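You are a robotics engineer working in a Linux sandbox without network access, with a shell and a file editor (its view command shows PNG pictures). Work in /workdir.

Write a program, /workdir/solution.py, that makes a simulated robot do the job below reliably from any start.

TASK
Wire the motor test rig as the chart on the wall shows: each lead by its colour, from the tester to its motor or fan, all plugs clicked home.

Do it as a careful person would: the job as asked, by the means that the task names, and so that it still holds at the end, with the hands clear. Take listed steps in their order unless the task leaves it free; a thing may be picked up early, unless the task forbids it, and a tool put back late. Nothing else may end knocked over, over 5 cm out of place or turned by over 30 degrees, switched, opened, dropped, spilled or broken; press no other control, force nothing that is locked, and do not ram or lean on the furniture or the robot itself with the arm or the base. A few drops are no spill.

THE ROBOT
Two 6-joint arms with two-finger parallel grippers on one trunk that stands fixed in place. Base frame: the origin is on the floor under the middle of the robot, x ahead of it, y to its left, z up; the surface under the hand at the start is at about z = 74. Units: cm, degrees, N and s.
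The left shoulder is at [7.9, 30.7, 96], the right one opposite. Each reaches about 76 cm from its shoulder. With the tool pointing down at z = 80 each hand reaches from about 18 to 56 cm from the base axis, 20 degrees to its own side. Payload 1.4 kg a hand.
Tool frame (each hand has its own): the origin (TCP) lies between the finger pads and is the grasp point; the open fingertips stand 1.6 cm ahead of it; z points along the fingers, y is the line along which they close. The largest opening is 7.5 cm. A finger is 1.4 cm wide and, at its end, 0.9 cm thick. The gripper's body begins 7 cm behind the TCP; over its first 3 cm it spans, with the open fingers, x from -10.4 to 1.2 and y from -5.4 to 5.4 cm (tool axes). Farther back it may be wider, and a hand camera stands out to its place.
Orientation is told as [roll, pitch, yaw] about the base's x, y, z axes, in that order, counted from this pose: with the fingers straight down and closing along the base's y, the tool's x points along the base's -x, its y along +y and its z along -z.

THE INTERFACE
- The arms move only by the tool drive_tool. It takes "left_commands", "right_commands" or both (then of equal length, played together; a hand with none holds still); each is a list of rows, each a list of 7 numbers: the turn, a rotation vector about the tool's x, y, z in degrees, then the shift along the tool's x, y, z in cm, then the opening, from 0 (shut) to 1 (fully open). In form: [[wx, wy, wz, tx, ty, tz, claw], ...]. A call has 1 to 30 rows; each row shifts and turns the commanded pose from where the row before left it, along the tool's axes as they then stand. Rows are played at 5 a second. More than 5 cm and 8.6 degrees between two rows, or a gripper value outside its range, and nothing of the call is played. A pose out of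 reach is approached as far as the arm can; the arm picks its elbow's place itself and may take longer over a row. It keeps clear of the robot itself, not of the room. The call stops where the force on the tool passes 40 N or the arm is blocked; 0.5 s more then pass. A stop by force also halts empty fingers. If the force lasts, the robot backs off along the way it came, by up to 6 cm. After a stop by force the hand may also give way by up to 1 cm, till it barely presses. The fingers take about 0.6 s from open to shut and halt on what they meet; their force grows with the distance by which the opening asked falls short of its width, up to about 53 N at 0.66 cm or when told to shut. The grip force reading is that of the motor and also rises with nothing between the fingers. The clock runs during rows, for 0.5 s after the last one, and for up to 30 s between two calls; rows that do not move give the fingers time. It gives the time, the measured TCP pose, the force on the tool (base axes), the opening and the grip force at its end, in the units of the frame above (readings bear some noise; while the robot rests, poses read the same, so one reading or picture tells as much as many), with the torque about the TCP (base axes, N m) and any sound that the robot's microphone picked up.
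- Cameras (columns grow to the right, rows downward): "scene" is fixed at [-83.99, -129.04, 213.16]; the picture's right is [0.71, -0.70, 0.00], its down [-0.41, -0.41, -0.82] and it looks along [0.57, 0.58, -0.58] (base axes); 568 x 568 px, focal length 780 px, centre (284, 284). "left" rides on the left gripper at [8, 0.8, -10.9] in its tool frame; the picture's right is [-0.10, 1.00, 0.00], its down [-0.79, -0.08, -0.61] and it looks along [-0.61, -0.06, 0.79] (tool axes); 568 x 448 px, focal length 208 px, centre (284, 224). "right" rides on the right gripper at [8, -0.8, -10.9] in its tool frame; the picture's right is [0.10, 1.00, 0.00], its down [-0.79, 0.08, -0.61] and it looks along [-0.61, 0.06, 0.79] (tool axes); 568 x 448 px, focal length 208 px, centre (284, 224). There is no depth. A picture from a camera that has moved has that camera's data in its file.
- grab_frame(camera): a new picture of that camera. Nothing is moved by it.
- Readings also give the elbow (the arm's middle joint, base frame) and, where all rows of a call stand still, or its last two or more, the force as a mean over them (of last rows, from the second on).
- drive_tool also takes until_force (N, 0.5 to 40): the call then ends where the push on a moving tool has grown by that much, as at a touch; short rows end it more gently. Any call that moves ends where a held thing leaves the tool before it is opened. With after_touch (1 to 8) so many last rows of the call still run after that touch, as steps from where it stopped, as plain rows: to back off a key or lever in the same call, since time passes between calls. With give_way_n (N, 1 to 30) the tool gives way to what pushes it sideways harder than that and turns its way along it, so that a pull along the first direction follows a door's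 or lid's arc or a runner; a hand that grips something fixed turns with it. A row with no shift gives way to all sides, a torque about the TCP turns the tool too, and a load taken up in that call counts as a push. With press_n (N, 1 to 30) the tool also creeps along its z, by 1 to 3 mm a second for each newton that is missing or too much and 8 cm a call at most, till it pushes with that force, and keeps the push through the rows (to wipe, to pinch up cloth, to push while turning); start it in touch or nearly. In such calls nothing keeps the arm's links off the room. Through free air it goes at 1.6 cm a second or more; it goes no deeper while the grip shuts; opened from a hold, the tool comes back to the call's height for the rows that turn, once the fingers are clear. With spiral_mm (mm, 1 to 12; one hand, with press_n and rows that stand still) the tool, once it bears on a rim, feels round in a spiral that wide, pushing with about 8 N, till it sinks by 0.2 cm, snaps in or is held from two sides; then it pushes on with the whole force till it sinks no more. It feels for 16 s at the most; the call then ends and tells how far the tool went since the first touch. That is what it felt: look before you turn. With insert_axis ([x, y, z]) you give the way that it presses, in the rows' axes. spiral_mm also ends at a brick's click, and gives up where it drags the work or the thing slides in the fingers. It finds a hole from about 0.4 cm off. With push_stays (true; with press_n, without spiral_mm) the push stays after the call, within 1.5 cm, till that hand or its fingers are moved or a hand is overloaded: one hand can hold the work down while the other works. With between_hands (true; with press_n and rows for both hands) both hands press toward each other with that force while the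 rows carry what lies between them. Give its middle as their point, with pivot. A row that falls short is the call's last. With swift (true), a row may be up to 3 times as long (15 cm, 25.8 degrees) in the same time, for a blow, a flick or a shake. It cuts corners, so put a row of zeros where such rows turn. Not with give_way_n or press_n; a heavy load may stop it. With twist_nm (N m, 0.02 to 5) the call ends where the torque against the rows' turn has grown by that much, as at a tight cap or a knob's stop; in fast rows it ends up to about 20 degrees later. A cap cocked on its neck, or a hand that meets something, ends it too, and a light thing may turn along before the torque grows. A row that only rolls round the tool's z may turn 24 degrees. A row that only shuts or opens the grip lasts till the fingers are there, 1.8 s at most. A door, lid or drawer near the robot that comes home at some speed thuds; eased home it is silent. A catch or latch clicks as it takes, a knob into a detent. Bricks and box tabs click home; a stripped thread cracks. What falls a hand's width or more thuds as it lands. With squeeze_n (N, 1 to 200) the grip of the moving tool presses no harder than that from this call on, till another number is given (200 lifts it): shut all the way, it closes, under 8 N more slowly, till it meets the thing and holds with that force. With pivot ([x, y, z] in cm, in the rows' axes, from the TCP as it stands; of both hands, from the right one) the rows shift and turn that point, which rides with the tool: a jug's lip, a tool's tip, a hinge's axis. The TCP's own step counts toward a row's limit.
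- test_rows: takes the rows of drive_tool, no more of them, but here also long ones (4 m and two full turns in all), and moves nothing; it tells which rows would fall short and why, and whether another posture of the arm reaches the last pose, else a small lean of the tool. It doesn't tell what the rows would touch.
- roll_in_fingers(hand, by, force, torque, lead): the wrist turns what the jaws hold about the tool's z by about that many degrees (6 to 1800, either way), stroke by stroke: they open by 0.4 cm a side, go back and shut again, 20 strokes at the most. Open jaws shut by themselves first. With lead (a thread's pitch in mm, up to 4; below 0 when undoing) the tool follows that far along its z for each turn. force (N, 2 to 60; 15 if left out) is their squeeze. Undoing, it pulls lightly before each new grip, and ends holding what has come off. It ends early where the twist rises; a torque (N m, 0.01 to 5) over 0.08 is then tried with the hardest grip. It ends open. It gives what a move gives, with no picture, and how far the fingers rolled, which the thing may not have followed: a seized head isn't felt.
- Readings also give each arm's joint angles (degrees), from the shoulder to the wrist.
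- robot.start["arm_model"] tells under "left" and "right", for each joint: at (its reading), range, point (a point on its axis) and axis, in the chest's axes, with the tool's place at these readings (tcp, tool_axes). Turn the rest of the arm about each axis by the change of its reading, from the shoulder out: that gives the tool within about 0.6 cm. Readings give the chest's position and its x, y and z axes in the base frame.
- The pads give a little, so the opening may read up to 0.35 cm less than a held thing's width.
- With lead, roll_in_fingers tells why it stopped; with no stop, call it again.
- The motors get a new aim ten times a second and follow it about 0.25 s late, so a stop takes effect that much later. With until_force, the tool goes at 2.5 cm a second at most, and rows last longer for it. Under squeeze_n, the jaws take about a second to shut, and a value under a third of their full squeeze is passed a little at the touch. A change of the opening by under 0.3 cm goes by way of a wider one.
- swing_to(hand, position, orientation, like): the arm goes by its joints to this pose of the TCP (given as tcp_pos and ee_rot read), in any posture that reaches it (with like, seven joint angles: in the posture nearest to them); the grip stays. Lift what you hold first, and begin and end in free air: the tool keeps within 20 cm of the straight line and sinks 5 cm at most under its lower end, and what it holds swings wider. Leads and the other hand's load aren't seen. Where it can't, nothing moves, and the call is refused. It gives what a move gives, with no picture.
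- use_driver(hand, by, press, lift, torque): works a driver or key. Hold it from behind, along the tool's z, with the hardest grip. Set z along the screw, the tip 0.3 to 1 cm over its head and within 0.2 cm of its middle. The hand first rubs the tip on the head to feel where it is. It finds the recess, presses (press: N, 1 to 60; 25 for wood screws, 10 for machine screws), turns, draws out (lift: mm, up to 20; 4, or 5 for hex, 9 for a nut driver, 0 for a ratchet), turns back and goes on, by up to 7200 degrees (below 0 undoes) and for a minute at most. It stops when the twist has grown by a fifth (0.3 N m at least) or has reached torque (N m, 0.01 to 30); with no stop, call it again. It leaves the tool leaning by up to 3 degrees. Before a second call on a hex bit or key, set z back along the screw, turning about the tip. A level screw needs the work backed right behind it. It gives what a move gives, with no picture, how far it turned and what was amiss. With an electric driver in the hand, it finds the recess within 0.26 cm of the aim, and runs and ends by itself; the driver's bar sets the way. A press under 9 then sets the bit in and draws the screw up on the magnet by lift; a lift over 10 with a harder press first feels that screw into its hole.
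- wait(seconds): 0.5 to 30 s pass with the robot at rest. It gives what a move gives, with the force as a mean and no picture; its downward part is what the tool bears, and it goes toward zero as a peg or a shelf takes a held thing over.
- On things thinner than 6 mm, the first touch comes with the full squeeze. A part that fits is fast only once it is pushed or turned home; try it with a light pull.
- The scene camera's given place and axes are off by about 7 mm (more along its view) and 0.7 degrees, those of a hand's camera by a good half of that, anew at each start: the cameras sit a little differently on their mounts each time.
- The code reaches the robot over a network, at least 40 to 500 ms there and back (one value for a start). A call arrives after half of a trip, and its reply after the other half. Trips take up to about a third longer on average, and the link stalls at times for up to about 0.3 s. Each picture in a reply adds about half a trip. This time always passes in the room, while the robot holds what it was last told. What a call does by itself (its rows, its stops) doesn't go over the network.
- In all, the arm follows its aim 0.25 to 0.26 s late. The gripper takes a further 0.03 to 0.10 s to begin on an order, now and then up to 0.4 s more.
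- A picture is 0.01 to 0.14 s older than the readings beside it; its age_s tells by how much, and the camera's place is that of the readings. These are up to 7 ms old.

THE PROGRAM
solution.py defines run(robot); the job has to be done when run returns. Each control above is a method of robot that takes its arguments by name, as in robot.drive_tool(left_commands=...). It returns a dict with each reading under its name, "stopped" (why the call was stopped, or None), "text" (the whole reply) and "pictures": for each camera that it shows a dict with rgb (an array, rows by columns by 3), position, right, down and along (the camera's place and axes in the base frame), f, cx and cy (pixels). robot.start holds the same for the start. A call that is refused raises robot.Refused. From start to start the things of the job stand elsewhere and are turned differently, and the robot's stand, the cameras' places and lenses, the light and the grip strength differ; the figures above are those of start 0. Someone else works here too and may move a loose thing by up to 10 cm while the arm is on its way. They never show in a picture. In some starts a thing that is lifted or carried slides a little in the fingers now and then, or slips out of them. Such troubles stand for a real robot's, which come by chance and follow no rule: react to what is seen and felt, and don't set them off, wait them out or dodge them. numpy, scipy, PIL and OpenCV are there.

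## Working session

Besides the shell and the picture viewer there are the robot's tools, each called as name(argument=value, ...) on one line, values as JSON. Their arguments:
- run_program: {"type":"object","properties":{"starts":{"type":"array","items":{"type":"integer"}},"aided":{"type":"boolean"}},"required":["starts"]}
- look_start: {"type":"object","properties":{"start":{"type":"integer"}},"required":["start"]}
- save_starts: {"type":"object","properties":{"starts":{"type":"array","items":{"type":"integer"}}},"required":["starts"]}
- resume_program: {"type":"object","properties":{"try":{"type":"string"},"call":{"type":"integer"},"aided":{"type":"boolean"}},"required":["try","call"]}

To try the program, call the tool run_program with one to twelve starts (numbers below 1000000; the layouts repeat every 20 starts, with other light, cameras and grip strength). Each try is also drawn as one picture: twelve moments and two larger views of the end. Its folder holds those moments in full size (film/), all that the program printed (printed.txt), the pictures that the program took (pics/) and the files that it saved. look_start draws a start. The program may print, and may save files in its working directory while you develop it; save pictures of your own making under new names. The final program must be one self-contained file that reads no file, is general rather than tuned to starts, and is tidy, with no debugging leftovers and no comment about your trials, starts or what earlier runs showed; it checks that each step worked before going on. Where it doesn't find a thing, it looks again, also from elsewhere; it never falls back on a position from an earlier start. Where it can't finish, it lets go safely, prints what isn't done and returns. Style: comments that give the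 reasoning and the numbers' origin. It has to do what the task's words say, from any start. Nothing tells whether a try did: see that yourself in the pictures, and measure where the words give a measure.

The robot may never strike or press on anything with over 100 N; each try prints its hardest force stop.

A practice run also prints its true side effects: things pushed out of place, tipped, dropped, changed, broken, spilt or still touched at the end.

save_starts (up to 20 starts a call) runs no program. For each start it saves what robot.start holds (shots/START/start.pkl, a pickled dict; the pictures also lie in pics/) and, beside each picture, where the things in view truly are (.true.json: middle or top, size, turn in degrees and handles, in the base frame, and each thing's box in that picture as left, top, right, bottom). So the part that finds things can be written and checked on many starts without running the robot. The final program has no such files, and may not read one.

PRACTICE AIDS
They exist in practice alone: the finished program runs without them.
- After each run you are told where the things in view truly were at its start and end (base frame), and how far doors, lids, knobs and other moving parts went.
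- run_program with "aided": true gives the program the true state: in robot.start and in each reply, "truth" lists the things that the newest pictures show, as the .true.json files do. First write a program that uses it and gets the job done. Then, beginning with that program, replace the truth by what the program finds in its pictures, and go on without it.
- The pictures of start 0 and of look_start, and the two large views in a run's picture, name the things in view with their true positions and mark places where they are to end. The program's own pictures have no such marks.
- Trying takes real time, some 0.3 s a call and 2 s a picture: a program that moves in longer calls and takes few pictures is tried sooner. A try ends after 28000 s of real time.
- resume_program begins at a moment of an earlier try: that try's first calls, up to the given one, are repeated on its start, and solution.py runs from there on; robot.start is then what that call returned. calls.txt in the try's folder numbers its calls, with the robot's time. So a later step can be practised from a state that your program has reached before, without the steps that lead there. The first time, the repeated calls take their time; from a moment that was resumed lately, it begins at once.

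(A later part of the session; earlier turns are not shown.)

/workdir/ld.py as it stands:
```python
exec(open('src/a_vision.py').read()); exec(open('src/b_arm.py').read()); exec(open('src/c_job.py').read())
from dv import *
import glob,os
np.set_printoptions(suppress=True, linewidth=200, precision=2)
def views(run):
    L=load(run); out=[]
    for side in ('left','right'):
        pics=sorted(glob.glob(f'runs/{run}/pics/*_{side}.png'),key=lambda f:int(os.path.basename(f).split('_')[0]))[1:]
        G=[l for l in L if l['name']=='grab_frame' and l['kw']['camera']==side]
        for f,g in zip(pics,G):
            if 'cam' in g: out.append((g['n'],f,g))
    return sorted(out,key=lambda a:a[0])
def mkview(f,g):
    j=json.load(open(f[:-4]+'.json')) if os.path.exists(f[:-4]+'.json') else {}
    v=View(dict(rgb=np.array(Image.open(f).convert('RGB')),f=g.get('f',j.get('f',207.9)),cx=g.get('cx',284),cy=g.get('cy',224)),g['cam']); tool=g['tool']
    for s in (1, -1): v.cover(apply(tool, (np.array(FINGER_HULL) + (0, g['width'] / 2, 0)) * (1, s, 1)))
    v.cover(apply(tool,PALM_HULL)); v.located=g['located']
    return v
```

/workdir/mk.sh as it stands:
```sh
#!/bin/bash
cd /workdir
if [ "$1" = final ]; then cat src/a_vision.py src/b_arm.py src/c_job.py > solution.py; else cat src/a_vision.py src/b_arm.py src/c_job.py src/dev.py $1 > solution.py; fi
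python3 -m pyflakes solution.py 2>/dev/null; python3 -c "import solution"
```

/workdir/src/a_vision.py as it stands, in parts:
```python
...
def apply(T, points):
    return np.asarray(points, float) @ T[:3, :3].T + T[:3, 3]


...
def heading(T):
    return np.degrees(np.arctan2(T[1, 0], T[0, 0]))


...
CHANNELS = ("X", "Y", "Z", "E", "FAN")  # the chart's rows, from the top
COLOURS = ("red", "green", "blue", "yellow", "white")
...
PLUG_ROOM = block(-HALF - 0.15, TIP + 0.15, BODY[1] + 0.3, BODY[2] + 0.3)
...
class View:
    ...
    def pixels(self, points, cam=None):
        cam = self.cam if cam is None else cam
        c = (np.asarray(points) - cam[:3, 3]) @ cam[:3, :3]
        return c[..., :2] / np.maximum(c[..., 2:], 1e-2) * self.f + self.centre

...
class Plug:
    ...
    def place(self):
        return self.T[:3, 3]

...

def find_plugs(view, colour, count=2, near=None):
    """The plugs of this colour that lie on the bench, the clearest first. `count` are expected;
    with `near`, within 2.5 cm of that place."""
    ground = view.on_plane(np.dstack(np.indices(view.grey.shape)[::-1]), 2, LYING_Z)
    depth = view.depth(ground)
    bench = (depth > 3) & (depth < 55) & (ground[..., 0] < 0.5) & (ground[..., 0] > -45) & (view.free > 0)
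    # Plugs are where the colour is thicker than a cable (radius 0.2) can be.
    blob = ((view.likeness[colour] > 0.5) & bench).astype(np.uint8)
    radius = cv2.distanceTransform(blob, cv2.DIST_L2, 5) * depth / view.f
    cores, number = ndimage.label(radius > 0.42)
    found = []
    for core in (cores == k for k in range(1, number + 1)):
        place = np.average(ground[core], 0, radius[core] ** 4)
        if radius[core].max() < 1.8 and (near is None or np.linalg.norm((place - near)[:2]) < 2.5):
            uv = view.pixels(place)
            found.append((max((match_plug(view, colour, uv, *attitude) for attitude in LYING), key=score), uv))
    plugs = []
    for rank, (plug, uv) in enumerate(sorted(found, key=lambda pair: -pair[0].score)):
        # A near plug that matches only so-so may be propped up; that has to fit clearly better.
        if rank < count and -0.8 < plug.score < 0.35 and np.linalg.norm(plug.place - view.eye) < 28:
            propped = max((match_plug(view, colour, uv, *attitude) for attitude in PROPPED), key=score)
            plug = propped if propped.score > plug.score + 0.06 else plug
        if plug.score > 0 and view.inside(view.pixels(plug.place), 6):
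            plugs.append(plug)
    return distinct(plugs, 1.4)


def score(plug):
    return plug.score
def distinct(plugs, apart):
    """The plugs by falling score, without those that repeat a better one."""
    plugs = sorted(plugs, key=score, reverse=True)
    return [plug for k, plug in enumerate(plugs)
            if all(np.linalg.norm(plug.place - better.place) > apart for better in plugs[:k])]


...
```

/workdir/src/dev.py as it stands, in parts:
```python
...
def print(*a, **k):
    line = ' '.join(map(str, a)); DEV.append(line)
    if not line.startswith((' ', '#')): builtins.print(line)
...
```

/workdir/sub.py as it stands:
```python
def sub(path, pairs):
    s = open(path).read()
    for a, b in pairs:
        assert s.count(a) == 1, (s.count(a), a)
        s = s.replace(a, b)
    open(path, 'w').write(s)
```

View /workdir/view/a.png

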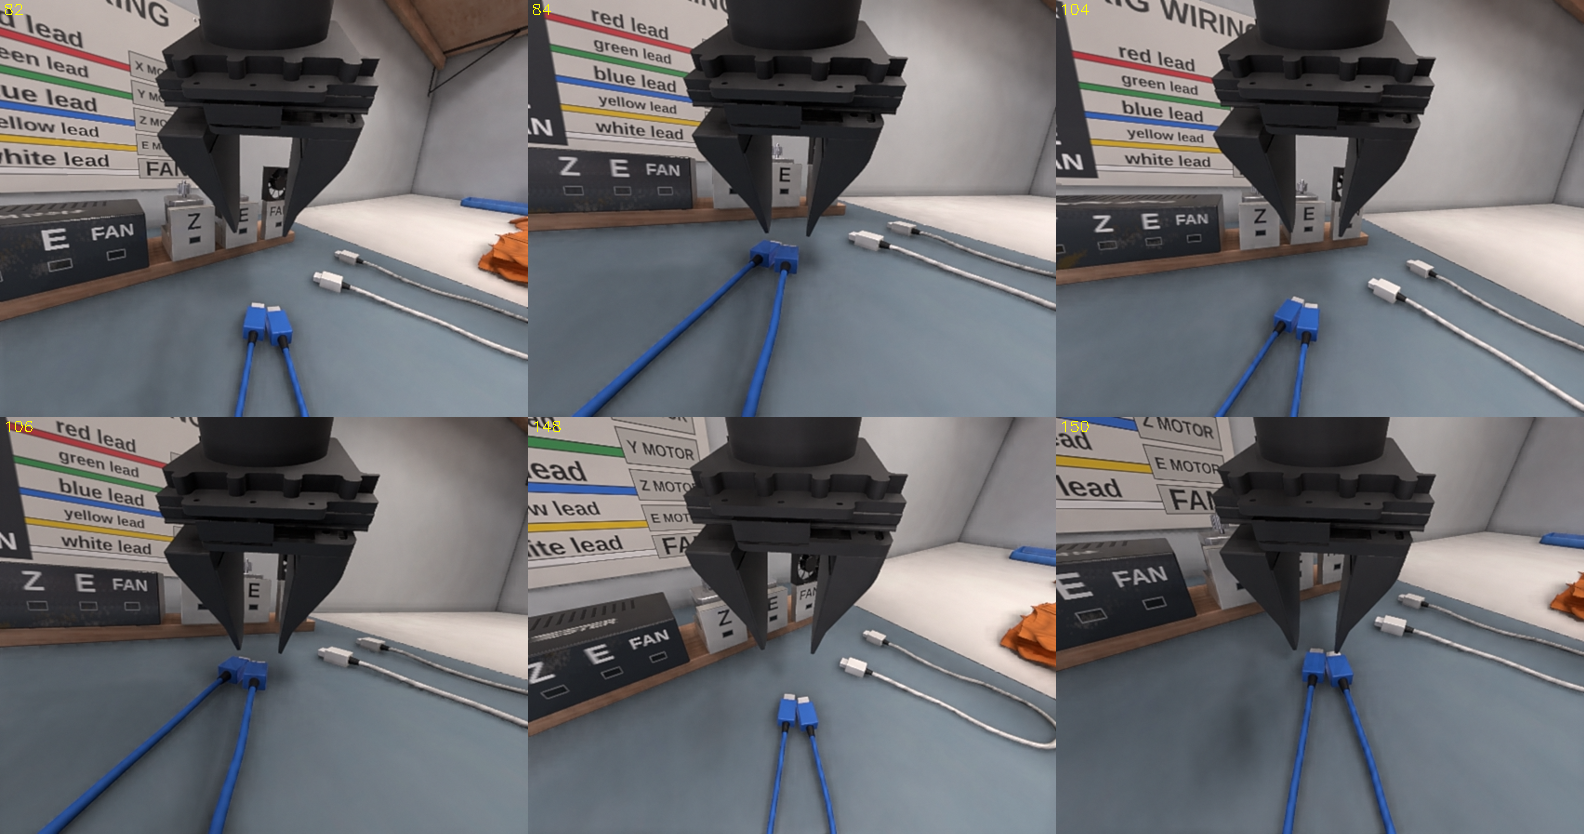

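```bash
cd /workdir; cat > oc.py <<'EOF'
import sys,re,glob
from collections import Counter,defaultdict
R=defaultdict(list)
for r in sys.argv[1:]:
  for d in sorted(glob.glob(f'runs/{r}_start*')):
    costs={}; cur=None
    for l in list(open(d+'/dev.txt'))+['plan ->']:
        if 'plan ->' in l:
            if cur: R[cur[0],min(int(cur[1]),8)].append((cur[2],d[5:],cur[3]))
            cur=None; costs={}
        m=re.match(r"\s+ways (\w+) ([\d.]+)",l)
        if m: costs[m[1]]=min(costs.get(m[1],99),float(m[2]))
        m=re.match(r"#(\d+) t\d+ (hoist|plug_in|shift|tug)",l)
        if m: cur=[m[2],costs.get(m[2].replace('_in',''),0),'ok',m[1]]
        m=re.match(r"\w+ lead: (.*)",l)
        if m and cur: cur[2]=m[1]
for k in sorted(R): print(k,dict(Counter(x[0][4:30] if x[0]!='ok' else 'ok' for x in R[k])), [x[1][4:]+'#'+x[2] for x in R[k] if k[1]>=6][:6] or '')
EOF
python3 oc.py 020 021 022 024
```

```text
('hoist', 0) {'ok': 191, "hand didn't get down to th": 2} 
('hoist', 1) {'ok': 16} 
('hoist', 2) {'ok': 3, "hand didn't get down to th": 1, 'fingers rest on something': 1} 
('hoist', 3) {'ok': 5, 'fingers rest on something': 1} 
('hoist', 4) {"hand didn't get down to th": 1} 
('hoist', 6) {"hand didn't get down to th": 1, 'fingers rest on something': 1, 'ok': 1} ['start33#394', 'start33#410', 'start219#309']
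('plug_in', 0) {'ok': 369, "plug didn't click home": 7, 'hand was stopped on its wa': 2, 'plug slipped out': 2, "plug isn't as it was": 3} 
('plug_in', 1) {'ok': 35, "plug didn't click home": 2, 'plug sits askew in the fin': 1} 
('plug_in', 2) {'ok': 14, "plug isn't as it was": 1} 
('plug_in', 3) {'ok': 57, 'plug slipped out': 1, 'hand was stopped on its wa': 2} 
('plug_in', 4) {'ok': 4, "plug isn't as it was": 1} 
('plug_in', 5) {'ok': 4} 
('plug_in', 6) {'fingers rest on something': 1, 'ok': 1} ['start113#362', 'start153#268']
('shift', 2) {'ok': 112, 'hand was stopped on its wa': 1, "fingers didn't close on th": 2} 
('shift', 3) {'hand was stopped on its wa': 2, 'ok': 21, 'fingers rest on something': 1, "plug isn't as it was": 1, "fingers didn't close on th": 2} 
('shift', 4) {'ok': 9, 'hand was stopped on its wa': 2, "fingers didn't close on th": 2, "plug isn't as it was": 1} 
('shift', 5) {'ok': 4, 'hand was stopped on its wa': 1, "fingers didn't close on th": 2} 
('shift', 6) {'ok': 2} ['start33#428', 'start113#571']
('shift', 8) {'ok': 1} ['start153#298']
('tug', 0) {'ok': 21, "cable isn't where it was": 1, "fingers didn't close on th": 1} 
```

```bash
cd /workdir; cat > ed6.py <<'EOF'
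from sub import sub
sub('src/a_vision.py', [
('''def find_plugs(view, colour, count=2, near=None):
    """The plugs of this colour that lie on the bench, the clearest first. `count` are expected;
    with `near`, within 2.5 cm of that place."""
''','''def find_plugs(view, colour, count=2, near=None, besides=None):
    """The plugs of this colour that lie on the bench, the clearest first. `count` are expected;
    with `near`, within 2.5 cm of that place; with `besides`, others than that plug."""
'''),
('''    radius = cv2.distanceTransform(blob''','''    if besides:
        cv2.fillConvexPoly(blob, cv2.convexHull(np.int32(view.pixels(apply(besides.T, PLUG_ROOM.corners)))), 0)
    radius = cv2.distanceTransform(blob'''),
('''            plugs.append(plug)
    return distinct(plugs, 1.4)
''','''            plugs.append(plug)
    if len(plugs) == 1 < count:  # two plugs that touch make one blob
        plugs += find_plugs(view, colour, 1, plugs[0].place, plugs[0])
    return distinct(plugs, 1.4)
'''),
])
EOF
python3 ed6.py; cat > tw.py <<'EOF'
import sys,re
exec(open('ld.py').read())
_f=find_plugs; extra=[]
def find_plugs(view,colour,count=2,near=None,besides=None):
    r=_f(view,colour,count,near,besides)
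    if besides: extra.extend((besides,p) for p in r)
    return r
CH=dict(zip(CHANNELS,COLOURS))
for run in sys.argv[1:]:
    nv=0
    for n,f,g in views(run):
        if g['width']>7 and g['located'] and g['tool'][0,3]<-6:
            v=mkview(f,g); nv+=1
            for c in COLOURS:
                if not any(CH[s[1]]==c for s in g['filled']):
                    extra.clear(); find_plugs(v,c)
                    for a,b in extra: print(run,n,c,a.place[:2].round(1),'%.0f s%.2f'%(heading(a.T),a.score),'+',b.place[:2].round(1),'%.0f s%.2f'%(heading(b.T),b.score),'d %.1f'%np.linalg.norm(a.place-b.place),flush=True)
    print(run,nv,'views')
EOF
(python3 tw.py 024_start202 024_start213 024_start215 > tw1.txt &  python3 tw.py 024_start233 024_start219 024_start203 024_start208 > tw2.txt; wait); cut -c1-120 tw1.txt | head -50; cat tw2.txt | head -30
```

```text
024_start202 70 blue [-12.3 -17.3] -27 s0.36 + [-11.  -15.9] -44 s0.26 d 1.9
024_start202 73 blue [-10.9 -15.9] -42 s0.41 + [-12.4 -17.2] -27 s0.47 d 2.0
024_start202 79 blue [-11.1 -16. ] -43 s0.37 + [-12.4 -17.2] -29 s0.44 d 1.7
024_start202 89 blue [-12.3 -17.3] -27 s0.40 + [-11.  -15.9] -42 s0.40 d 1.9
024_start202 92 blue [-12.2 -17.6] -29 s0.20 + [-11.  -15.8] -45 s0.20 d 2.1
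024_start202 95 blue [-11.  -15.9] -42 s0.37 + [-12.4 -17.2] -27 s0.50 d 1.9
024_start202 101 blue [-11.1 -15.9] -43 s0.36 + [-12.5 -17.3] -29 s0.48 d 2.0
024_start202 111 blue [-12.3 -17.3] -27 s0.42 + [-11. -16.] -43 s0.45 d 1.9
024_start202 114 blue [-12.2 -17.5] -31 s0.16 + [-11.  -15.7] -46 s0.18 d 2.1
024_start202 117 blue [-11.  -15.9] -43 s0.38 + [-12.4 -17.2] -27 s0.50 d 1.9
024_start202 120 blue [-11. -16.] -45 s0.22 + [-12.2 -17.5] -29 s0.20 d 2.0
024_start202 123 blue [-11.2 -16. ] -43 s0.38 + [-12.4 -17.3] -29 s0.48 d 1.8
024_start202 133 blue [-12.4 -17.2] -28 s0.42 + [-11.  -15.9] -43 s0.45 d 1.9
024_start202 136 blue [-12.2 -17.5] -30 s0.22 + [-11.  -15.7] -48 s0.18 d 2.1
024_start202 139 blue [-11.  -15.9] -42 s0.42 + [-12.4 -17.2] -27 s0.52 d 1.9
024_start202 145 blue [-11.2 -16. ] -43 s0.35 + [-12.4 -17.3] -29 s0.49 d 1.8
024_start202 155 blue [-12.3 -17.3] -28 s0.40 + [-11. -16.] -43 s0.40 d 1.9
024_start202 157 blue [-11.1 -15.9] -43 s0.42 + [-12.4 -17.2] -27 s0.49 d 1.9
024_start202 165 blue [-11.2 -16.1] -43 s0.39 + [-12.4 -17.2] -29 s0.46 d 1.7
024_start202 175 blue [-12.3 -17.3] -28 s0.40 + [-11.  -15.9] -43 s0.42 d 1.9
024_start202 177 blue [-10.9 -15.9] -43 s0.47 + [-12.4 -17.2] -27 s0.52 d 2.0
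024_start202 182 blue [-12.2 -17.5] -30 s0.23 + [-10.9 -16. ] -44 s0.21 d 2.0
024_start202 185 blue [-11.2 -16.1] -42 s0.36 + [-12.4 -17.3] -29 s0.47 d 1.8
024_start202 212 blue [-12.2 -17.5] -27 s0.36 + [-10.9 -16. ] -44 s0.28 d 2.0
024_start202 215 blue [-11.1 -15.9] -43 s0.40 + [-12.4 -17.2] -28 s0.48 d 1.9
024_start202 221 blue [-11.1 -16. ] -43 s0.41 + [-12.5 -17.3] -28 s0.48 d 1.9
024_start202 246 blue [-12.2 -17.5] -28 s0.23 + [-11.  -15.9] -46 s0.20 d 2.1
024_start202 248 blue [-12.3 -17.4] -28 s0.34 + [-11. -16.] -45 s0.26 d 1.9
024_start202 251 blue [-12.4 -17.2] -27 s0.52 + [-11.  -15.9] -43 s0.37 d 1.9
024_start202 254 blue [-11.2 -15.9] -60 s0.01 + [-12.4 -17.3] -44 s0.07 d 1.9
024_start202 257 blue [-11.1 -15.9] -43 s0.38 + [-12.4 -17.3] -29 s0.45 d 1.9
024_start202 267 blue [-12.4 -17.3] -28 s0.39 + [-10.8 -16. ] -43 s0.46 d 2.0
024_start202 269 blue [-10.9 -15.9] -43 s0.40 + [-12.4 -17.2] -27 s0.53 d 2.0
024_start202 274 blue [-12.2 -17.5] -30 s0.21 + [-10.9 -16. ] -46 s0.17 d 2.0
024_start202 277 blue [-12.4 -17.3] -29 s0.45 + [-11.1 -16. ] -44 s0.39 d 1.8
024_start202 100 views
024_start213 44 views
024_start215 66 views
024_start233 60 views
024_start219 38 views
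024_start203 54 views
024_start208 41 views
```

```bash
cd /workdir && ./mk.sh && wc -l solution.py src/*.py && cat src/c_job.py
```

```text
  2141 solution.py
   809 src/a_vision.py
   333 src/b_arm.py
   886 src/c_job.py
   113 src/dev.py
  4282 total


# --------------------------------------------------------------------------
# How the hand holds a plug
# --------------------------------------------------------------------------

# The corners (tool x, z) with which a finger touches things: its straight back edge, its tip,
# then the steps of its sloping edge. The first step stands 3.3 cm out.
FINGER_CORNERS = np.array([(0.55, 0, -3.0), (0.45, 0, 1.68), (-0.8, 0, 1.55), (-3.3, 0, 0.55), (-5.2, 0, -1.6),
                           (-7.1, 0, -3.7)])
FINGER_EDGE = np.vstack([np.linspace(a, b, 15) for a, b in zip(FINGER_CORNERS, FINGER_CORNERS[1:4])])
# So a plug only gets home if it is held at its rear by fingers that lean toward the socket.
# At 50 degrees that step is 2.55 cm ahead of the TCP and stays 0.4 cm behind the body's
# front; a few degrees more would bring the camera down onto the leads on the mat.
PLUGGING_LEAN, PLUGGING_BACK = 50.0, 1.85
LEANS = (40, 20, 0, -10, -18)  # for taking a plug from above; leaning back, the hand gets closer to the rig
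LOW, HIGH = 0.2, 0.5   # fingertips over the mat: on a clear mat, and clearing a cable
READY = 2.7            # opening round a plug; it fits between the tester's plugs, 3.7 cm apart
HOVER = 6.0            # over the grasp: the fingertips clear plugs that are in their sockets


def hold(lean, back, gap):
    """The tool's pose in the frame of a lying plug: leaning toward its nose, the TCP `back`
    behind its middle and the fingers' lowest point `gap` over its underside."""
    T = pose((-back, 0, 0), pitch=-lean) @ DOWN
    return shifted(T, (0, 0, gap - BODY[2] / 2 - apply(T, FINGER_CORNERS)[:, 2].min()))


def closed_on(opening, width):
    """Whether the shut fingers have a thing of this width between them. The pads give, so the
    opening reads up to a third of a centimetre less."""
    return -0.33 < opening - width < 0.05


def hand_points():
    """Points on the outside of the ready hand, with its camera, in the tool frame. The fifth joint's
    motor stands 9 cm out from the roll axis (x = -4.4), in a direction that changes with the roll."""
    fingers = [corner + (0, y, 0) for corner in FINGER_CORNERS for y in np.linspace(-1, 1, 3) * (2.5 - corner[2] / 4)]
    palm = itertools.product(np.linspace(-10.4, 1.2, 4), np.linspace(-5.4, 5.4, 4), (-7, -10))
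    camera = itertools.product((6.8, 9.2), (-2, 2), (-9.7, -12.1))
    wrist = [apply(pose((-4.4, 0, -13.6), yaw=roll), (-9, 0, 0)) for roll in range(-60, 61, 20)]
    return np.array([*fingers, *palm, *camera, *wrist])


HAND_POINTS = hand_points()


def meets_rig(tool, filled):
    """Whether the hand would touch the rig (its board reaches from y = -32.5 to 27, the
    motors' pulleys to z = 6.5, the fan to 8.8) or a plug in its socket; with 4 mm to spare."""
    x, y, z = apply(tool, HAND_POINTS).T
    top = np.where(abs(y - SOCKETS["load", "FAN"][0]) < 3.5, 8.8, np.where((x > 1) & (abs(y) > 10.5), 6.5, RIG_TOP))
    hit = (x > -0.4) & (y > -33) & (y < 27.5) & (z < top + 0.4)
    for socket in filled:
        hit |= (x > -BODY[0] - BOOT - 0.4) & (abs(y - SOCKETS[socket][0]) < 1.2) & (z < 1)
    return hit.any()


def grid(T, xs, ys, zs):
    """Points 2 mm apart, half a cable's thickness, in a box about the pose T."""
    return apply(T, np.stack(np.meshgrid(*(np.arange(low, high + 0.01, 0.2) for low, high in (xs, ys, zs))),
                             -1).reshape(-1, 3))


def at_socket(socket, gap, height=0.0):
    """A plug's pose with its tip `gap` before a socket."""
    return pose((-TIP - gap, SOCKETS[socket][0], height))


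def lies_well(plug):
    """Whether a plug lies flat, or with its tail propped up no more than the hand can follow,
    and not facing the robot, where the wrist can't get behind it."""
    return abs(plug.T[2, 1]) < 0.4 and -CLEAR_DIP < dip(plug.T) < 28 and abs(heading(plug.T)) < 110


class Grasp(namedtuple("Grasp", "arm plug lean back turn")):
    """A way to take a lying plug; with `turn` = 180 the hand faces its tail."""

    @classmethod
    def for_plugging(cls, arm, plug):
        return cls(arm, plug, PLUGGING_LEAN, PLUGGING_BACK, 0)

    @classmethod
    def from_above(cls, arm, plug, lean, turn=0, ahead=0.0):
        """For moving a plug about: with the pads at the body's middle, or `ahead` of it."""
        pad = apply(hold(lean, 0, 0), (-0.15, 0, 1.15))[0]  # the middle of the part that grips
        return cls(arm, plug, lean, pad - ahead, turn)

    def tool(self, T, gap=HIGH):
        """For plugging, the hand follows a plug whose tail is propped up."""
        pitch = dip(T) if self.lean == PLUGGING_LEAN and dip(T) > CLEAR_DIP else 0
        return level(T) @ pose(pitch=pitch, yaw=self.turn) @ hold(self.lean, self.back, gap)

    def footprint(self, height, ys=(-2.2, -1.8, -1.4, -1.1, 1.1, 1.4, 1.8, 2.2)):
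        """Where the fingers come within `height` of the mat as they go down and close."""
        points = apply(self.tool(self.plug.T, LOW), np.vstack([FINGER_EDGE + (0, y, 0) for y in ys]))
        return points[points[:, 2] < points[:, 2].min() - LOW + height]

    def cable_beside(self, bench):
        return bench.taken(self.footprint(CABLE + 0.3)) > 0.03

    def hindrance(self, bench, raised):
        """A cost for what lies in the fingers' way: little for a cable on the mat, which they can
        clear; much for a plug, and for a cable that they would trap and carry off. The leads
        of the `raised` colours hang from sockets."""
        others = [colour for colour in COLOURS if colour != self.plug.colour]
        T, low = level(self.plug.T), self.footprint(BODY[2] + 0.1)
        beside = [apply(inv(plug.T), low) for plug in bench.plugs if plug is not self.plug]
        return (0.3 * self.cable_beside(bench)
                + 6 * any(((abs(p[:, 0] - 0.1) < 1.8) & (abs(p[:, 1]) < 0.85)).any() for p in beside)
                + 4 * ramp(bench.taken(grid(T, (-0.8, 0.8), (-0.4, 0.4), (0, 0)), others), 0.05, 0.2)
                + 3 * ramp(bench.hanging(grid(T, (-1.5, 2.0), (-1.8, 1.8), (0.7, 2.7)), set(raised) & set(others)),
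                           0.01, 0.06))


# --------------------------------------------------------------------------
# The order of work
# --------------------------------------------------------------------------

LENGTH = 38  # of a lead; left to itself it lies in a U with both plugs side by side
SPAN = 32    # with its plugs farther apart than this it is taut
SLACK = 25   # up to here the springy cable doesn't drag the one plug after the other
APART = 7    # between the plugs of a lead that is laid aside: room for a finger, and for scatter
ACROSS = 15  # so far beyond the robot's middle each arm can take a plug
MAT_Y = (-41, 37)  # the mat's ends

# A lead as the plan sees it: the y range of its loose plugs and of its sockets, whether one end
# is in already, whether it has to be laid better first, how often it was laid anew, and a cost
# for starting with it now.
Lead = namedtuple("Lead", "lying lane begun awkward laid delay")


def gap_between(a, b):
    return max(a[0] - b[1], b[0] - a[1])


def passes(start, end, y):
    return (y - start) * (y - end) < 0


def changes_hands(start, end, middle):
    """Whether no one arm reaches both of these y."""
    return min(start, end) < middle - ACROSS and max(start, end) > middle + ACROSS


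def covered(lying, lane):
    """How surely (0 to 1) the loop of a lead plugged in at `lane` lies on or by these plugs;
    it bulges out by 1.5 to 4 cm beyond its sockets."""
    return min(max((4 - gap_between(lying, lane)) / 2.5, 0), 1)


def outline(plugs):
    """The area that a loose lead's U takes up behind its plugs; its bend is often out of sight."""
    along = sum(plug.T[:2, 0] for plug in plugs)
    along = along / (np.linalg.norm(along) + 1e-9)
    return cv2.convexHull(np.float32([plug.place[:2] - back * along + aside * along[::-1] * (1, -1)
                                      for plug in plugs for back in (0, LENGTH / 2) for aside in (-0.3, 0.3)]))


def plugging_cost(lead, here, others, looped, middle):
    """The trouble in plugging in a lead that lies at `here`, with loose plugs at `others` and
    finished leads at the lanes `looped`."""
    # The first plug goes to the nearer socket; the other shouldn't be dragged, least onto a loop.
    stretch, nearer = min((max(abs(y - here[0]), abs(y - here[1])) * (not lead.begun), y) for y in lead.lane)
    dragged = [nearer + SLACK * np.sign(here[0] - nearer)] * 2
    way = (min(here[0], lead.lane[0]), max(here[1], lead.lane[1]))
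    return (7 * sum(covered(there, lead.lane) for there in others)         # plugs that its loop buries
            + 0.15 * sum(gap_between(way, there) < 0 for there in others)  # leads that it passes over
            + 0.3 * max(0, stretch - SLACK)
            + 3 * (stretch > SLACK + 2) * max((covered(dragged, lane) for lane in looped), default=0)
            + sum(changes_hands(start, end, middle) for start, end in zip(here, lead.lane)))


def laying_cost(lead, here, y, others, looped, middle):
    """The same for laying it aside round `y`; infinite where there is no room or no arm gets there."""
    slot = (y - APART / 2, y + APART / 2)
    # High up an arm gets only half as far across.
    within_reach = (here[1] > middle - ACROSS and y > middle - ACROSS / 2
                    or here[0] < middle + ACROSS and y < middle + ACROSS / 2)
    if lead.begun or not within_reach or any(gap_between(slot, there) <= 3.5 for there in others):
        return np.inf
    return (1.5 + lead.laid + abs(y - sum(here) / 2) / 100
            + 0.15 * max(0, MAT_Y[0] - slot[0], slot[1] - MAT_Y[1])  # beyond the mat
            + 3 * max((covered(slot, lane) for lane in looped), default=0))


def first_move(leads, done, caught, under, middle):
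    """(colour, None) to plug a lead in, or (colour, y) to lay it aside there.

    A plugged lead lies over whatever is loose in front of its sockets, and such a plug can
    hardly be got out without pulling on it. So this searches for the cheapest way in which each
    lead finds its lane clear; taking a plug once more counts about 1. `done`: the lanes of
    finished leads. (a, b) is in `caught` if a, drawn along the mat, may take b with it, and in
    `under` if a lies beneath b. `middle`: the y before the robot's middle."""
    # A lead may be laid just clear of any lane, or farther out to the left, where the mat is free.
    lanes, room = [lead.lane for lead in leads.values()] + done, 5 + APART / 2
    edges = sorted({round(y) for lane in lanes for y in (lane[1] + room, lane[0] - room)})
    slots = [*edges, edges[-1] + APART - 1, edges[-1] + APART + 4]
    tick = itertools.count()
    queue, settled = [(0, 0, {colour: lead.lying for colour, lead in leads.items()}, None)], set()
    while True:
        cost, _, lying, first = heapq.heappop(queue)
        if not lying:
            return first
        if tuple(lying.items()) in settled:
            continue
        settled.add(tuple(lying.items()))
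        untouched = {colour for colour in lying if lying[colour] is leads[colour].lying}
        looped = done + [lead.lane for colour, lead in leads.items() if colour not in lying]
        for colour, here in lying.items():
            lead, rest = leads[colour], {other: there for other, there in lying.items() if other != colour}
            pairs = {(colour, other) for other in untouched if colour in untouched}
            moves = [(None, rest, plugging_cost(lead, here, rest.values(), looped, middle)
                      + 5 * bool(pairs & caught) + 2 * (lead.awkward and colour in untouched))]
            moves += [(y, {**lying, colour: (y - APART / 2, y + APART / 2)},
                       laying_cost(lead, here, y, rest.values(), looped, middle) + 1.2 * bool(pairs & under))
                      for y in [*slots, round(sum(here) / 2)]]
            for y, after, extra in moves:
                if extra < np.inf:
                    heapq.heappush(queue, (cost + extra + (0 if first else lead.delay), next(tick), after,
                                           first or (colour, y)))


# --------------------------------------------------------------------------
# The job
# --------------------------------------------------------------------------

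# Poses (x, y, z, lean) in the base frame for the left arm; the right arm's are their mirror images.
# With the hand leaning 35 degrees, the camera has both the rig and the wall in view; with it about
# upright, it sees the plugs from 28 cm, some 15 pixels long, and still the labels behind them.
PARKED = (27, 46, 100, 0)
FIRST_LOOKS = ((34, 2, 95, 35), (33, 10, 95, 35), (34, -5, 95, 35), (33, 18, 95, 35))
LOOKOUTS = ((32, 16, 91, 5), (35, 1, 90, 10), (32, 31, 91, 0), (40, 22, 90, 0), (40, 6, 90, 0), (28, 12, 94, -12),
            (28, 28, 94, -12))
# The robot's own frame reaches to x = 17 below z = 86.4, and the arm doesn't keep its camera off
# it by itself. The margins are for the joints' errors.
ROBOT_FRONT, ROBOT_TOP = 18.2, 87.5
# How a plug's tip is offered to a socket, try after try: so far aside, sliding down between these
# heights. The mouth leads it in from 2 mm off, and on the flat face it slides down by itself.
OFFERS = ((0, 0.25, 0.1), (0, 0.6, -0.45), (0.25, 0.45, -0.3), (-0.25, 0.45, -0.3))
HANG = MAT_Z + LENGTH + 5  # held this high, a lead hangs clear of the others
LANDS_X = -5.0             # where its lower plug is set down: near the rig, with room to swing
ASKEW = 0.25               # a plug's rear off its place by more is turned 5 degrees or stands proud
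PATIENCE = 14              # setbacks after which a lead is given up, enough to try every kind of grasp


class Job:
    """What is known of the rig and the leads, and the steps of the work. Costs of ways are in
    the plan's unit: about 1 for taking a plug once more."""

    def __init__(self, robot):
        self.estimate = Estimate()
        self.arms = [Arm(robot, side, self.estimate) for side in ("left", "right")]
        self.active = None
        self.chart = {}                                  # channel: colour
        self.filled = set()                              # sockets with their plug clicked home
        self.loose = {colour: [] for colour in COLOURS}  # plugs as last seen
        self.bench = None
        self.held = None                                 # (colour, pose in the tool frame)
        self.anchor = None                               # where the held lead's other end is
        self.setbacks = Counter()
        self.tipped = Counter()                          # tries to tip a plug off its side
        self.pressed = Counter()                         # second pushes on plugs in their sockets
        self.failed = []                                 # grasps that didn't work
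        self.laid = []                                   # leads laid anew, each over those before
< truncated lines 273-601 >
...if closed_on(arm.width, BODY[k])]
        if not across:
            raise Setback("the fingers didn't close on the plug alone")
        self.held, self.anchor = (plug.colour, held @ pose(roll=90 * (across == [2]))), self.other_end(plug)
        self.loose[plug.colour].remove(plug)
        self.carry(arm, [shifted(arm.tool @ self.held[1], (0, 0, HOVER))])

    def carry(self, arm, way, step=2.5):
        """Moves the held plug through these poses. If it slips out, the fingers close further."""
        width = arm.width
        through = arm.go(*(T @ inv(self.held[1]) for T in way), step=step)
        if arm.width < width - 0.3:
            self.held = None
            raise Setback("the plug slipped out")
        if not through:
            raise Setback("the hand was stopped on its way")

    def arc(self, arm, *ending):
        """A way for the held plug to the poses `ending`, or None. It goes in a high arc over the
        lead's other end, which keeps the cable in the air: else it would plough through the
        other leads. It stays in front of the rig, where a plug that slips out can be got back."""
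        anchor, held = self.anchor, self.held[1]
        start, end = arm.tool @ held, shifted(ending[0], (0, 0, max(0, 2.5 - ending[0][2, 3])))
        turn, travel = to_step(inv(start) @ end)[3:], np.linalg.norm(end[:3, 3] - start[:3, 3])
        for radius in (SPAN - 5, SPAN - 14, 0):  # as high as the arm can
            way = []
            for t in np.linspace(0, 1, 5):
                T = start @ from_step(np.r_[0, 0, 0, turn * t])
                x, y, z = start[:3, 3] * (1 - t) + end[:3, 3] * t
                x = np.clip(x, -12, -8) if radius else x
                height = np.sqrt(max(0, radius ** 2 - (x - anchor[0]) ** 2 - (y - anchor[1]) ** 2))
                T[:3, 3] = x, y, max(z, anchor[2] + min(height, HOVER + travel))
                way.append(T)
            way.append(shifted(end, (way[-1][0, 3] - end[0, 3], 0, 2)))
            way = [self.off_frame(T @ inv(held)) @ held for T in way] + [end, *ending]
            if arm.can_go(*(T @ inv(held) for T in way)):
                return way
        return None

    def lay_down(self, arm, aim):
        """Lays the held plug on the mat near y = `aim`. Tells whether there was a way."""
        colour = self.held[0]
        for T in itertools.islice(self.landing(arm, aim), 0, 40, 2):
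            way = self.arc(arm, T)
            if way:
                self.carry(arm, way[:-1] + [shifted(T, (0, 0, 1.5))])
                arm.look(self.filled, self.held[1])
                arm.nudge(T @ inv(self.held[1]))
                self.loose[colour].append(Plug(colour, T, 0))
                self.release(arm)
                return True
        return False

    def release(self, arm):
        """Opens a shut hand and leaves upward. At the sockets it stays clear of the neighbours; on
        the mat it opens wider than the body's diagonal (2.7 cm), so that no plug stays wedged."""
        self.held = None
        if arm.claw == 0:
            arm.grip(READY + 0.5 if arm.tool[2, 3] < 0 else READY - 0.3)
        self.rise(arm)

    def let_go(self, arm):
        """Frees the hand after a setback: a plug is laid on a clear spot, or else set down here."""
        try:
            if self.held and self.lay_down(arm, arm.tool[1, 3]):
                return
        except Setback:
            pass
        if self.held:
            tool = self.off_frame(shifted(arm.tool, (min(0, -7 - arm.tool[0, 3]), 0, 0)))
            arm.go(tool, shifted(tool, (0, 0, MAT_Z + 1.2 - apply(tool, HAND_POINTS)[:, 2].min())), until_force=15)
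        self.release(arm)

    def shift(self, grasp, aim):
        """Lays one plug anew."""
        self.pick(grasp)
        self.shifted_from.append(grasp.plug.place)
        if not self.lay_down(grasp.arm, aim):
            raise Setback("there is no better place for the plug")

    def hoist(self, grasp, aim):
        """Lays a whole lead anew: first the hanging plug, then the held one beside where that came to lie."""
        arm, colour, side = grasp.arm, grasp.plug.colour, self.curl(grasp.plug)
        tools = self.hoisting(grasp, aim)
        self.pick(grasp)
        self.laid.append(colour)
        way = [tool @ self.held[1] for tool in tools]
        self.carry(arm, way[:3], step=2)
        self.carry(arm, way[3:4], step=1)
        arm.rest(3)  # for the swing to die down
        self.carry(arm, way[4:], step=1)
        partner = Plug(colour, pose((LANDS_X - 3, aim + side * APART / 2, LYING_Z)), 0)
        self.anchor, y = partner.place, aim - side * APART / 2
        over = grasp.tool(pose((LANDS_X - 5, y, MAT_Z + 10)))
        if not self.blocked(over) and arm.can_go(over):
            self.carry(arm, [over @ self.held[1]], step=1.5)
            partner = (self.find(arm.look(self.filled, self.held[1]), colour) or [partner])[0]
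        self.loose[colour], self.anchor = [partner], partner.place
        if not self.lay_down(arm, side * min(side * y, side * partner.place[1] - APART + 1.5)):
            raise Setback("there is no place for the plug")

    def tug(self, grasp, pull):
        """Pinches the cable on the mat and draws it along itself; its plug follows."""
        arm, (colour, T) = grasp.arm, (grasp.plug.colour, grasp.plug.T)
        self.failed.append(grasp)
        arm.claw = 2.2 / OPENING
        arm.go(shifted(grasp.tool(T), (0, 0, HOVER + 3)), shifted(grasp.tool(T), (0, 0, 3)))
        near = [shifted(other, (0, 0, T[2, 3] - other[2, 3]))
                for other in Bench([arm.look(self.filled)], self.bench.plugs).cable(colour)]
        closest = min(near, key=lambda other: np.linalg.norm((other - T)[:3, 3]), default=None)
        if closest is None or np.linalg.norm((closest - T)[:3, 3]) > 2:
            raise Setback("the cable isn't where it was")
        tool = grasp.tool(shifted(T, (0, 1, 0) * ((closest - T)[:3, 3] @ T[:3, :3]) @ T[:3, :3].T), 0)
        arm.nudge(shifted(tool, (0, 0, 1)))
        arm.nudge(shifted(tool, (0, 0, -0.25)))  # just onto the mat
        arm.grip(0)
        if not 0.08 < arm.width < CABLE + 0.1:
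            raise Setback("the fingers didn't close on the cable alone")
        arm.go(shifted(tool, (0, 0, 1)), shifted(tool, pull + (0, 0, 1)), step=1.5)
        self.release(arm)

    def check_hold(self, arm, taken):
        """Looks at the rig and at the plug in the hand, which may have slid since it was taken:
        mostly up or down, as the pads fix it sideways."""
        view = arm.look(self.filled, taken)
        tool = view.cam @ inv(arm.mount)
        fits = [(*fit_plug(view, tool @ taken, [0.06, 0.015, 0.2 + abs(z), 1, 0.5, 0.3], (0, 0, z, 0, 0, 0)), z)
                for z in (0, -0.3, -0.6, 0.3)]
        T, _, _ = max(fits, key=lambda fit: fit[1] - 0.15 * abs(fit[2]))
        self.held = self.held[0], inv(tool) @ T

    def plug_in(self, grasp, socket):
        """Takes a plug to its socket and clicks it home."""
        arm = grasp.arm
        self.pick(grasp)
        taken = self.held[1]
        in_hand = Plug(grasp.plug.colour, hold(grasp.lean, grasp.back, LOW) @ taken, 0)
        if in_hand.on_side or dip(in_hand.T) < -CLEAR_DIP - 2:
            raise Setback("the plug sits askew in the fingers")
        # The plug comes down close to the rig, where no neighbour's cable can cross before it.
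        way = self.arc(arm, at_socket(socket, 2.2, 2.0))
        if not way:
            raise Setback("the arm can't get to the socket")
        self.carry(arm, way)
        for aside, top, bottom in OFFERS:
            def tool(gap, height):
                return shifted(at_socket(socket, gap, height), (0, aside, 0)) @ inv(self.held[1])

            for gap in (1.2, 0.7, 0.4):  # each look and step takes out most of what the last one missed
                self.check_hold(arm, taken)
                arm.nudge(tool(gap, top))
            if arm.press([tool(-0.5, top), tool(-0.6, bottom)], tool(-NOSE[0], 0), at_socket(socket, -TIP)[:3, 3]):
                self.filled.add(socket)
                return self.release(arm)
            self.carry(arm, [at_socket(socket, 1.8, 0.3)], step=0.6)
        raise Setback("the plug didn't click home")

    def do_best(self, colour, *kinds):
        """Goes the cheapest way that the arm can. `kinds`: the ways of each kind, with what
        those of the next kind cost at least, which are only worked out if need be."""
        ways = []
        for kind, limit in kinds:
            ways = sorted(ways + list(kind), key=lambda way: way[0])
            for cost, grasp, action, goal in [way for way in ways if way[0] < limit][:30]:
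                self.use(grasp.arm)
                # Tried 6 mm nearer to the robot, as the closer look may move the goal.
                tool = shifted(grasp.tool(grasp.plug.T), (-0.6, 0, 0))
                way = [shifted(tool, (0, 0, HOVER + 3)), tool]
                if action == self.plug_in:
                    way += [grasp.tool(at_socket(goal, 3.5, 2.5)), grasp.tool(at_socket(goal, -NOSE[0]))]
                if grasp.arm.can_go(*way):
                    action(grasp, goal)
                    if action != self.tug:
                        self.failed.pop()
                    self.setbacks[colour] += 0.4 * (action != self.plug_in)  # so that moving about ends
                    return
            ways = [way for way in ways if way[0] >= limit]
        raise Setback("no plug is within reach" if self.loose[colour] else "no loose plug is to be seen")

    # ---- checking

    def one_is_out(self):
        """Whether, by ear, fewer latches hold than sockets are counted as filled."""
        return sum(arm.latched for arm in self.arms) < len(self.filled)

    def inspect(self):
        """Looks at all plugged sockets from above and strikes out those whose plug is out.
        Gives the ones whose plug stands askew or proud."""
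        offsets = {}
        for y in (17, 0, -20):  # the middles of the three groups of sockets
            sockets = [socket for socket in self.filled if abs(SOCKETS[socket][0] - y) < 8.5]
            if sockets:
                arm = self.arms[int(y < self.middle)]
                self.use(arm)
                arm.claw = 1.0
                arm.go(pose((-3, y, 9), pitch=-20) @ DOWN)
                view = arm.look(self.filled)
                offsets.update({socket: self.offset(view, socket) for socket in sockets})
        # An unlatched plug can stay halfway in; if a latch was heard to open, it is the one that is off most.
        for socket in sorted(offsets, key=offsets.get, reverse=True):
            if offsets[socket] == np.inf or self.one_is_out():
                self.filled.remove(socket)
                self.setbacks[self.chart[socket[1]]] += 1
        return [socket for socket in sorted(self.filled, key=SOCKETS.get) if offsets[socket] > ASKEW]

    def offset(self, view, socket):
        """How far the plug in this socket is off its place; infinite if the mouth shows instead of it."""
        home = at_socket(socket, -NOSE[0])
        mouth = view.pixels([[(0, home[1, 3] + aside, -0.15) for aside in (-0.3, 0, 0.3)]])
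        if view.sample(view.likeness[self.chart[socket[1]]], mouth, cv2.INTER_LINEAR).mean() < 0.2:
            return np.inf
        return np.linalg.norm(rear_offset(view, home))

    def press_again(self, socket):
        """Takes a latched plug that its cable has drawn askew, and pushes it home and square."""
        self.pressed[socket] += 1
        plug = at_socket(socket, -NOSE[0])
        home = plug @ hold(PLUGGING_LEAN, PLUGGING_BACK, LOW)
        arm = min(self.arms, key=lambda arm: self.effort(arm, home) + 0.2 * (arm is not self.active))
        self.use(arm)
        arm.claw = READY / OPENING
        over = shifted(home, (-0.5, 0, HOVER))
        if not (arm.can_go(over, home) and arm.go(over)):
            raise Setback("the hand didn't get over the socket")
        for height in (3, 1.8, 0, 0):
            # Seen from behind, the offset is sideways and in height; the plug may also stand out.
            _, y, z = rear_offset(arm.look(self.filled), plug)
            if not arm.nudge(shifted(home, (-0.2, y, z + height)), until_force=22):
                raise Setback("the hand didn't get down to the socket")
        arm.grip(0)
        if not closed_on(arm.width, BODY[1]):
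            raise Setback("the fingers didn't close on the plug alone")
        arm.press([home], home, at_socket(socket, -TIP)[:3, 3], forces=(3, 6))
        for _ in range(2):  # the plug follows the hand, which friction has left off its aim
            arm.look(self.filled, inv(home) @ plug)
            arm.nudge(home)
        self.release(arm)

    # ---- the whole

    def work_on(self, colour, slot):
        """One handling of a lead: straight to its socket (or to `slot`) where that is easy, else
        a step that makes it so."""
        if not self.loose[colour]:
            self.survey([colour], 10)
        plugs = self.loose[colour]
        direct = self.ways_to_plug(colour) if slot is None else self.ways_to_hoist(colour, slot)
        shifts = (way for plug in plugs for way in self.ways_to_shift(plug))
        self.do_best(colour, (direct, 2.1), (shifts, 5.5), (self.ways_to_tug(colour, plugs), 20))

    def attempt(self, colour, step, *arguments):
        """Does a step on this lead; if it fails, frees the hand and notes the setback."""
        try:
            step(*arguments)
        except (Setback, self.active.robot.Refused) as setback:
            print(f"{colour} lead: {setback}")
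            self.setbacks[colour] += 1
            self.let_go(self.active)

    def run(self):
        self.begin()
        while True:
            self.survey(COLOURS, 5)
            move = self.plan()
            if move:
                self.attempt(move[0], self.work_on, *move)
                if self.one_is_out():
                    self.inspect()
                continue
            before = len(self.filled)
            # If it is askew again after two pushes, its cable holds it so; it is latched all the same.
            askew = [socket for socket in self.inspect() if self.pressed[socket] < 2]
            if len(self.filled) == before and not askew:
                return
            for socket in askew:
                self.attempt(self.chart[socket[1]], self.press_again, socket)

    def finish(self):
        """Leaves both hands empty and clear of the work."""
        for arm in sorted(self.arms, key=lambda arm: arm is not self.active):
            self.let_go(arm)
            arm.station(PARKED)


def run(robot):
    job = Job(robot)
    try:
        job.run()
    except (Setback, robot.Refused) as reason:
        print(f"Stopped: {reason}")
    job.finish()
    left = [f"{end} {channel}" for end, channel in SOCKETS if (end, channel) not in job.filled]
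    print("Not plugged in: " + ", ".join(left) if left else "All ten plugs are clicked home.")
```

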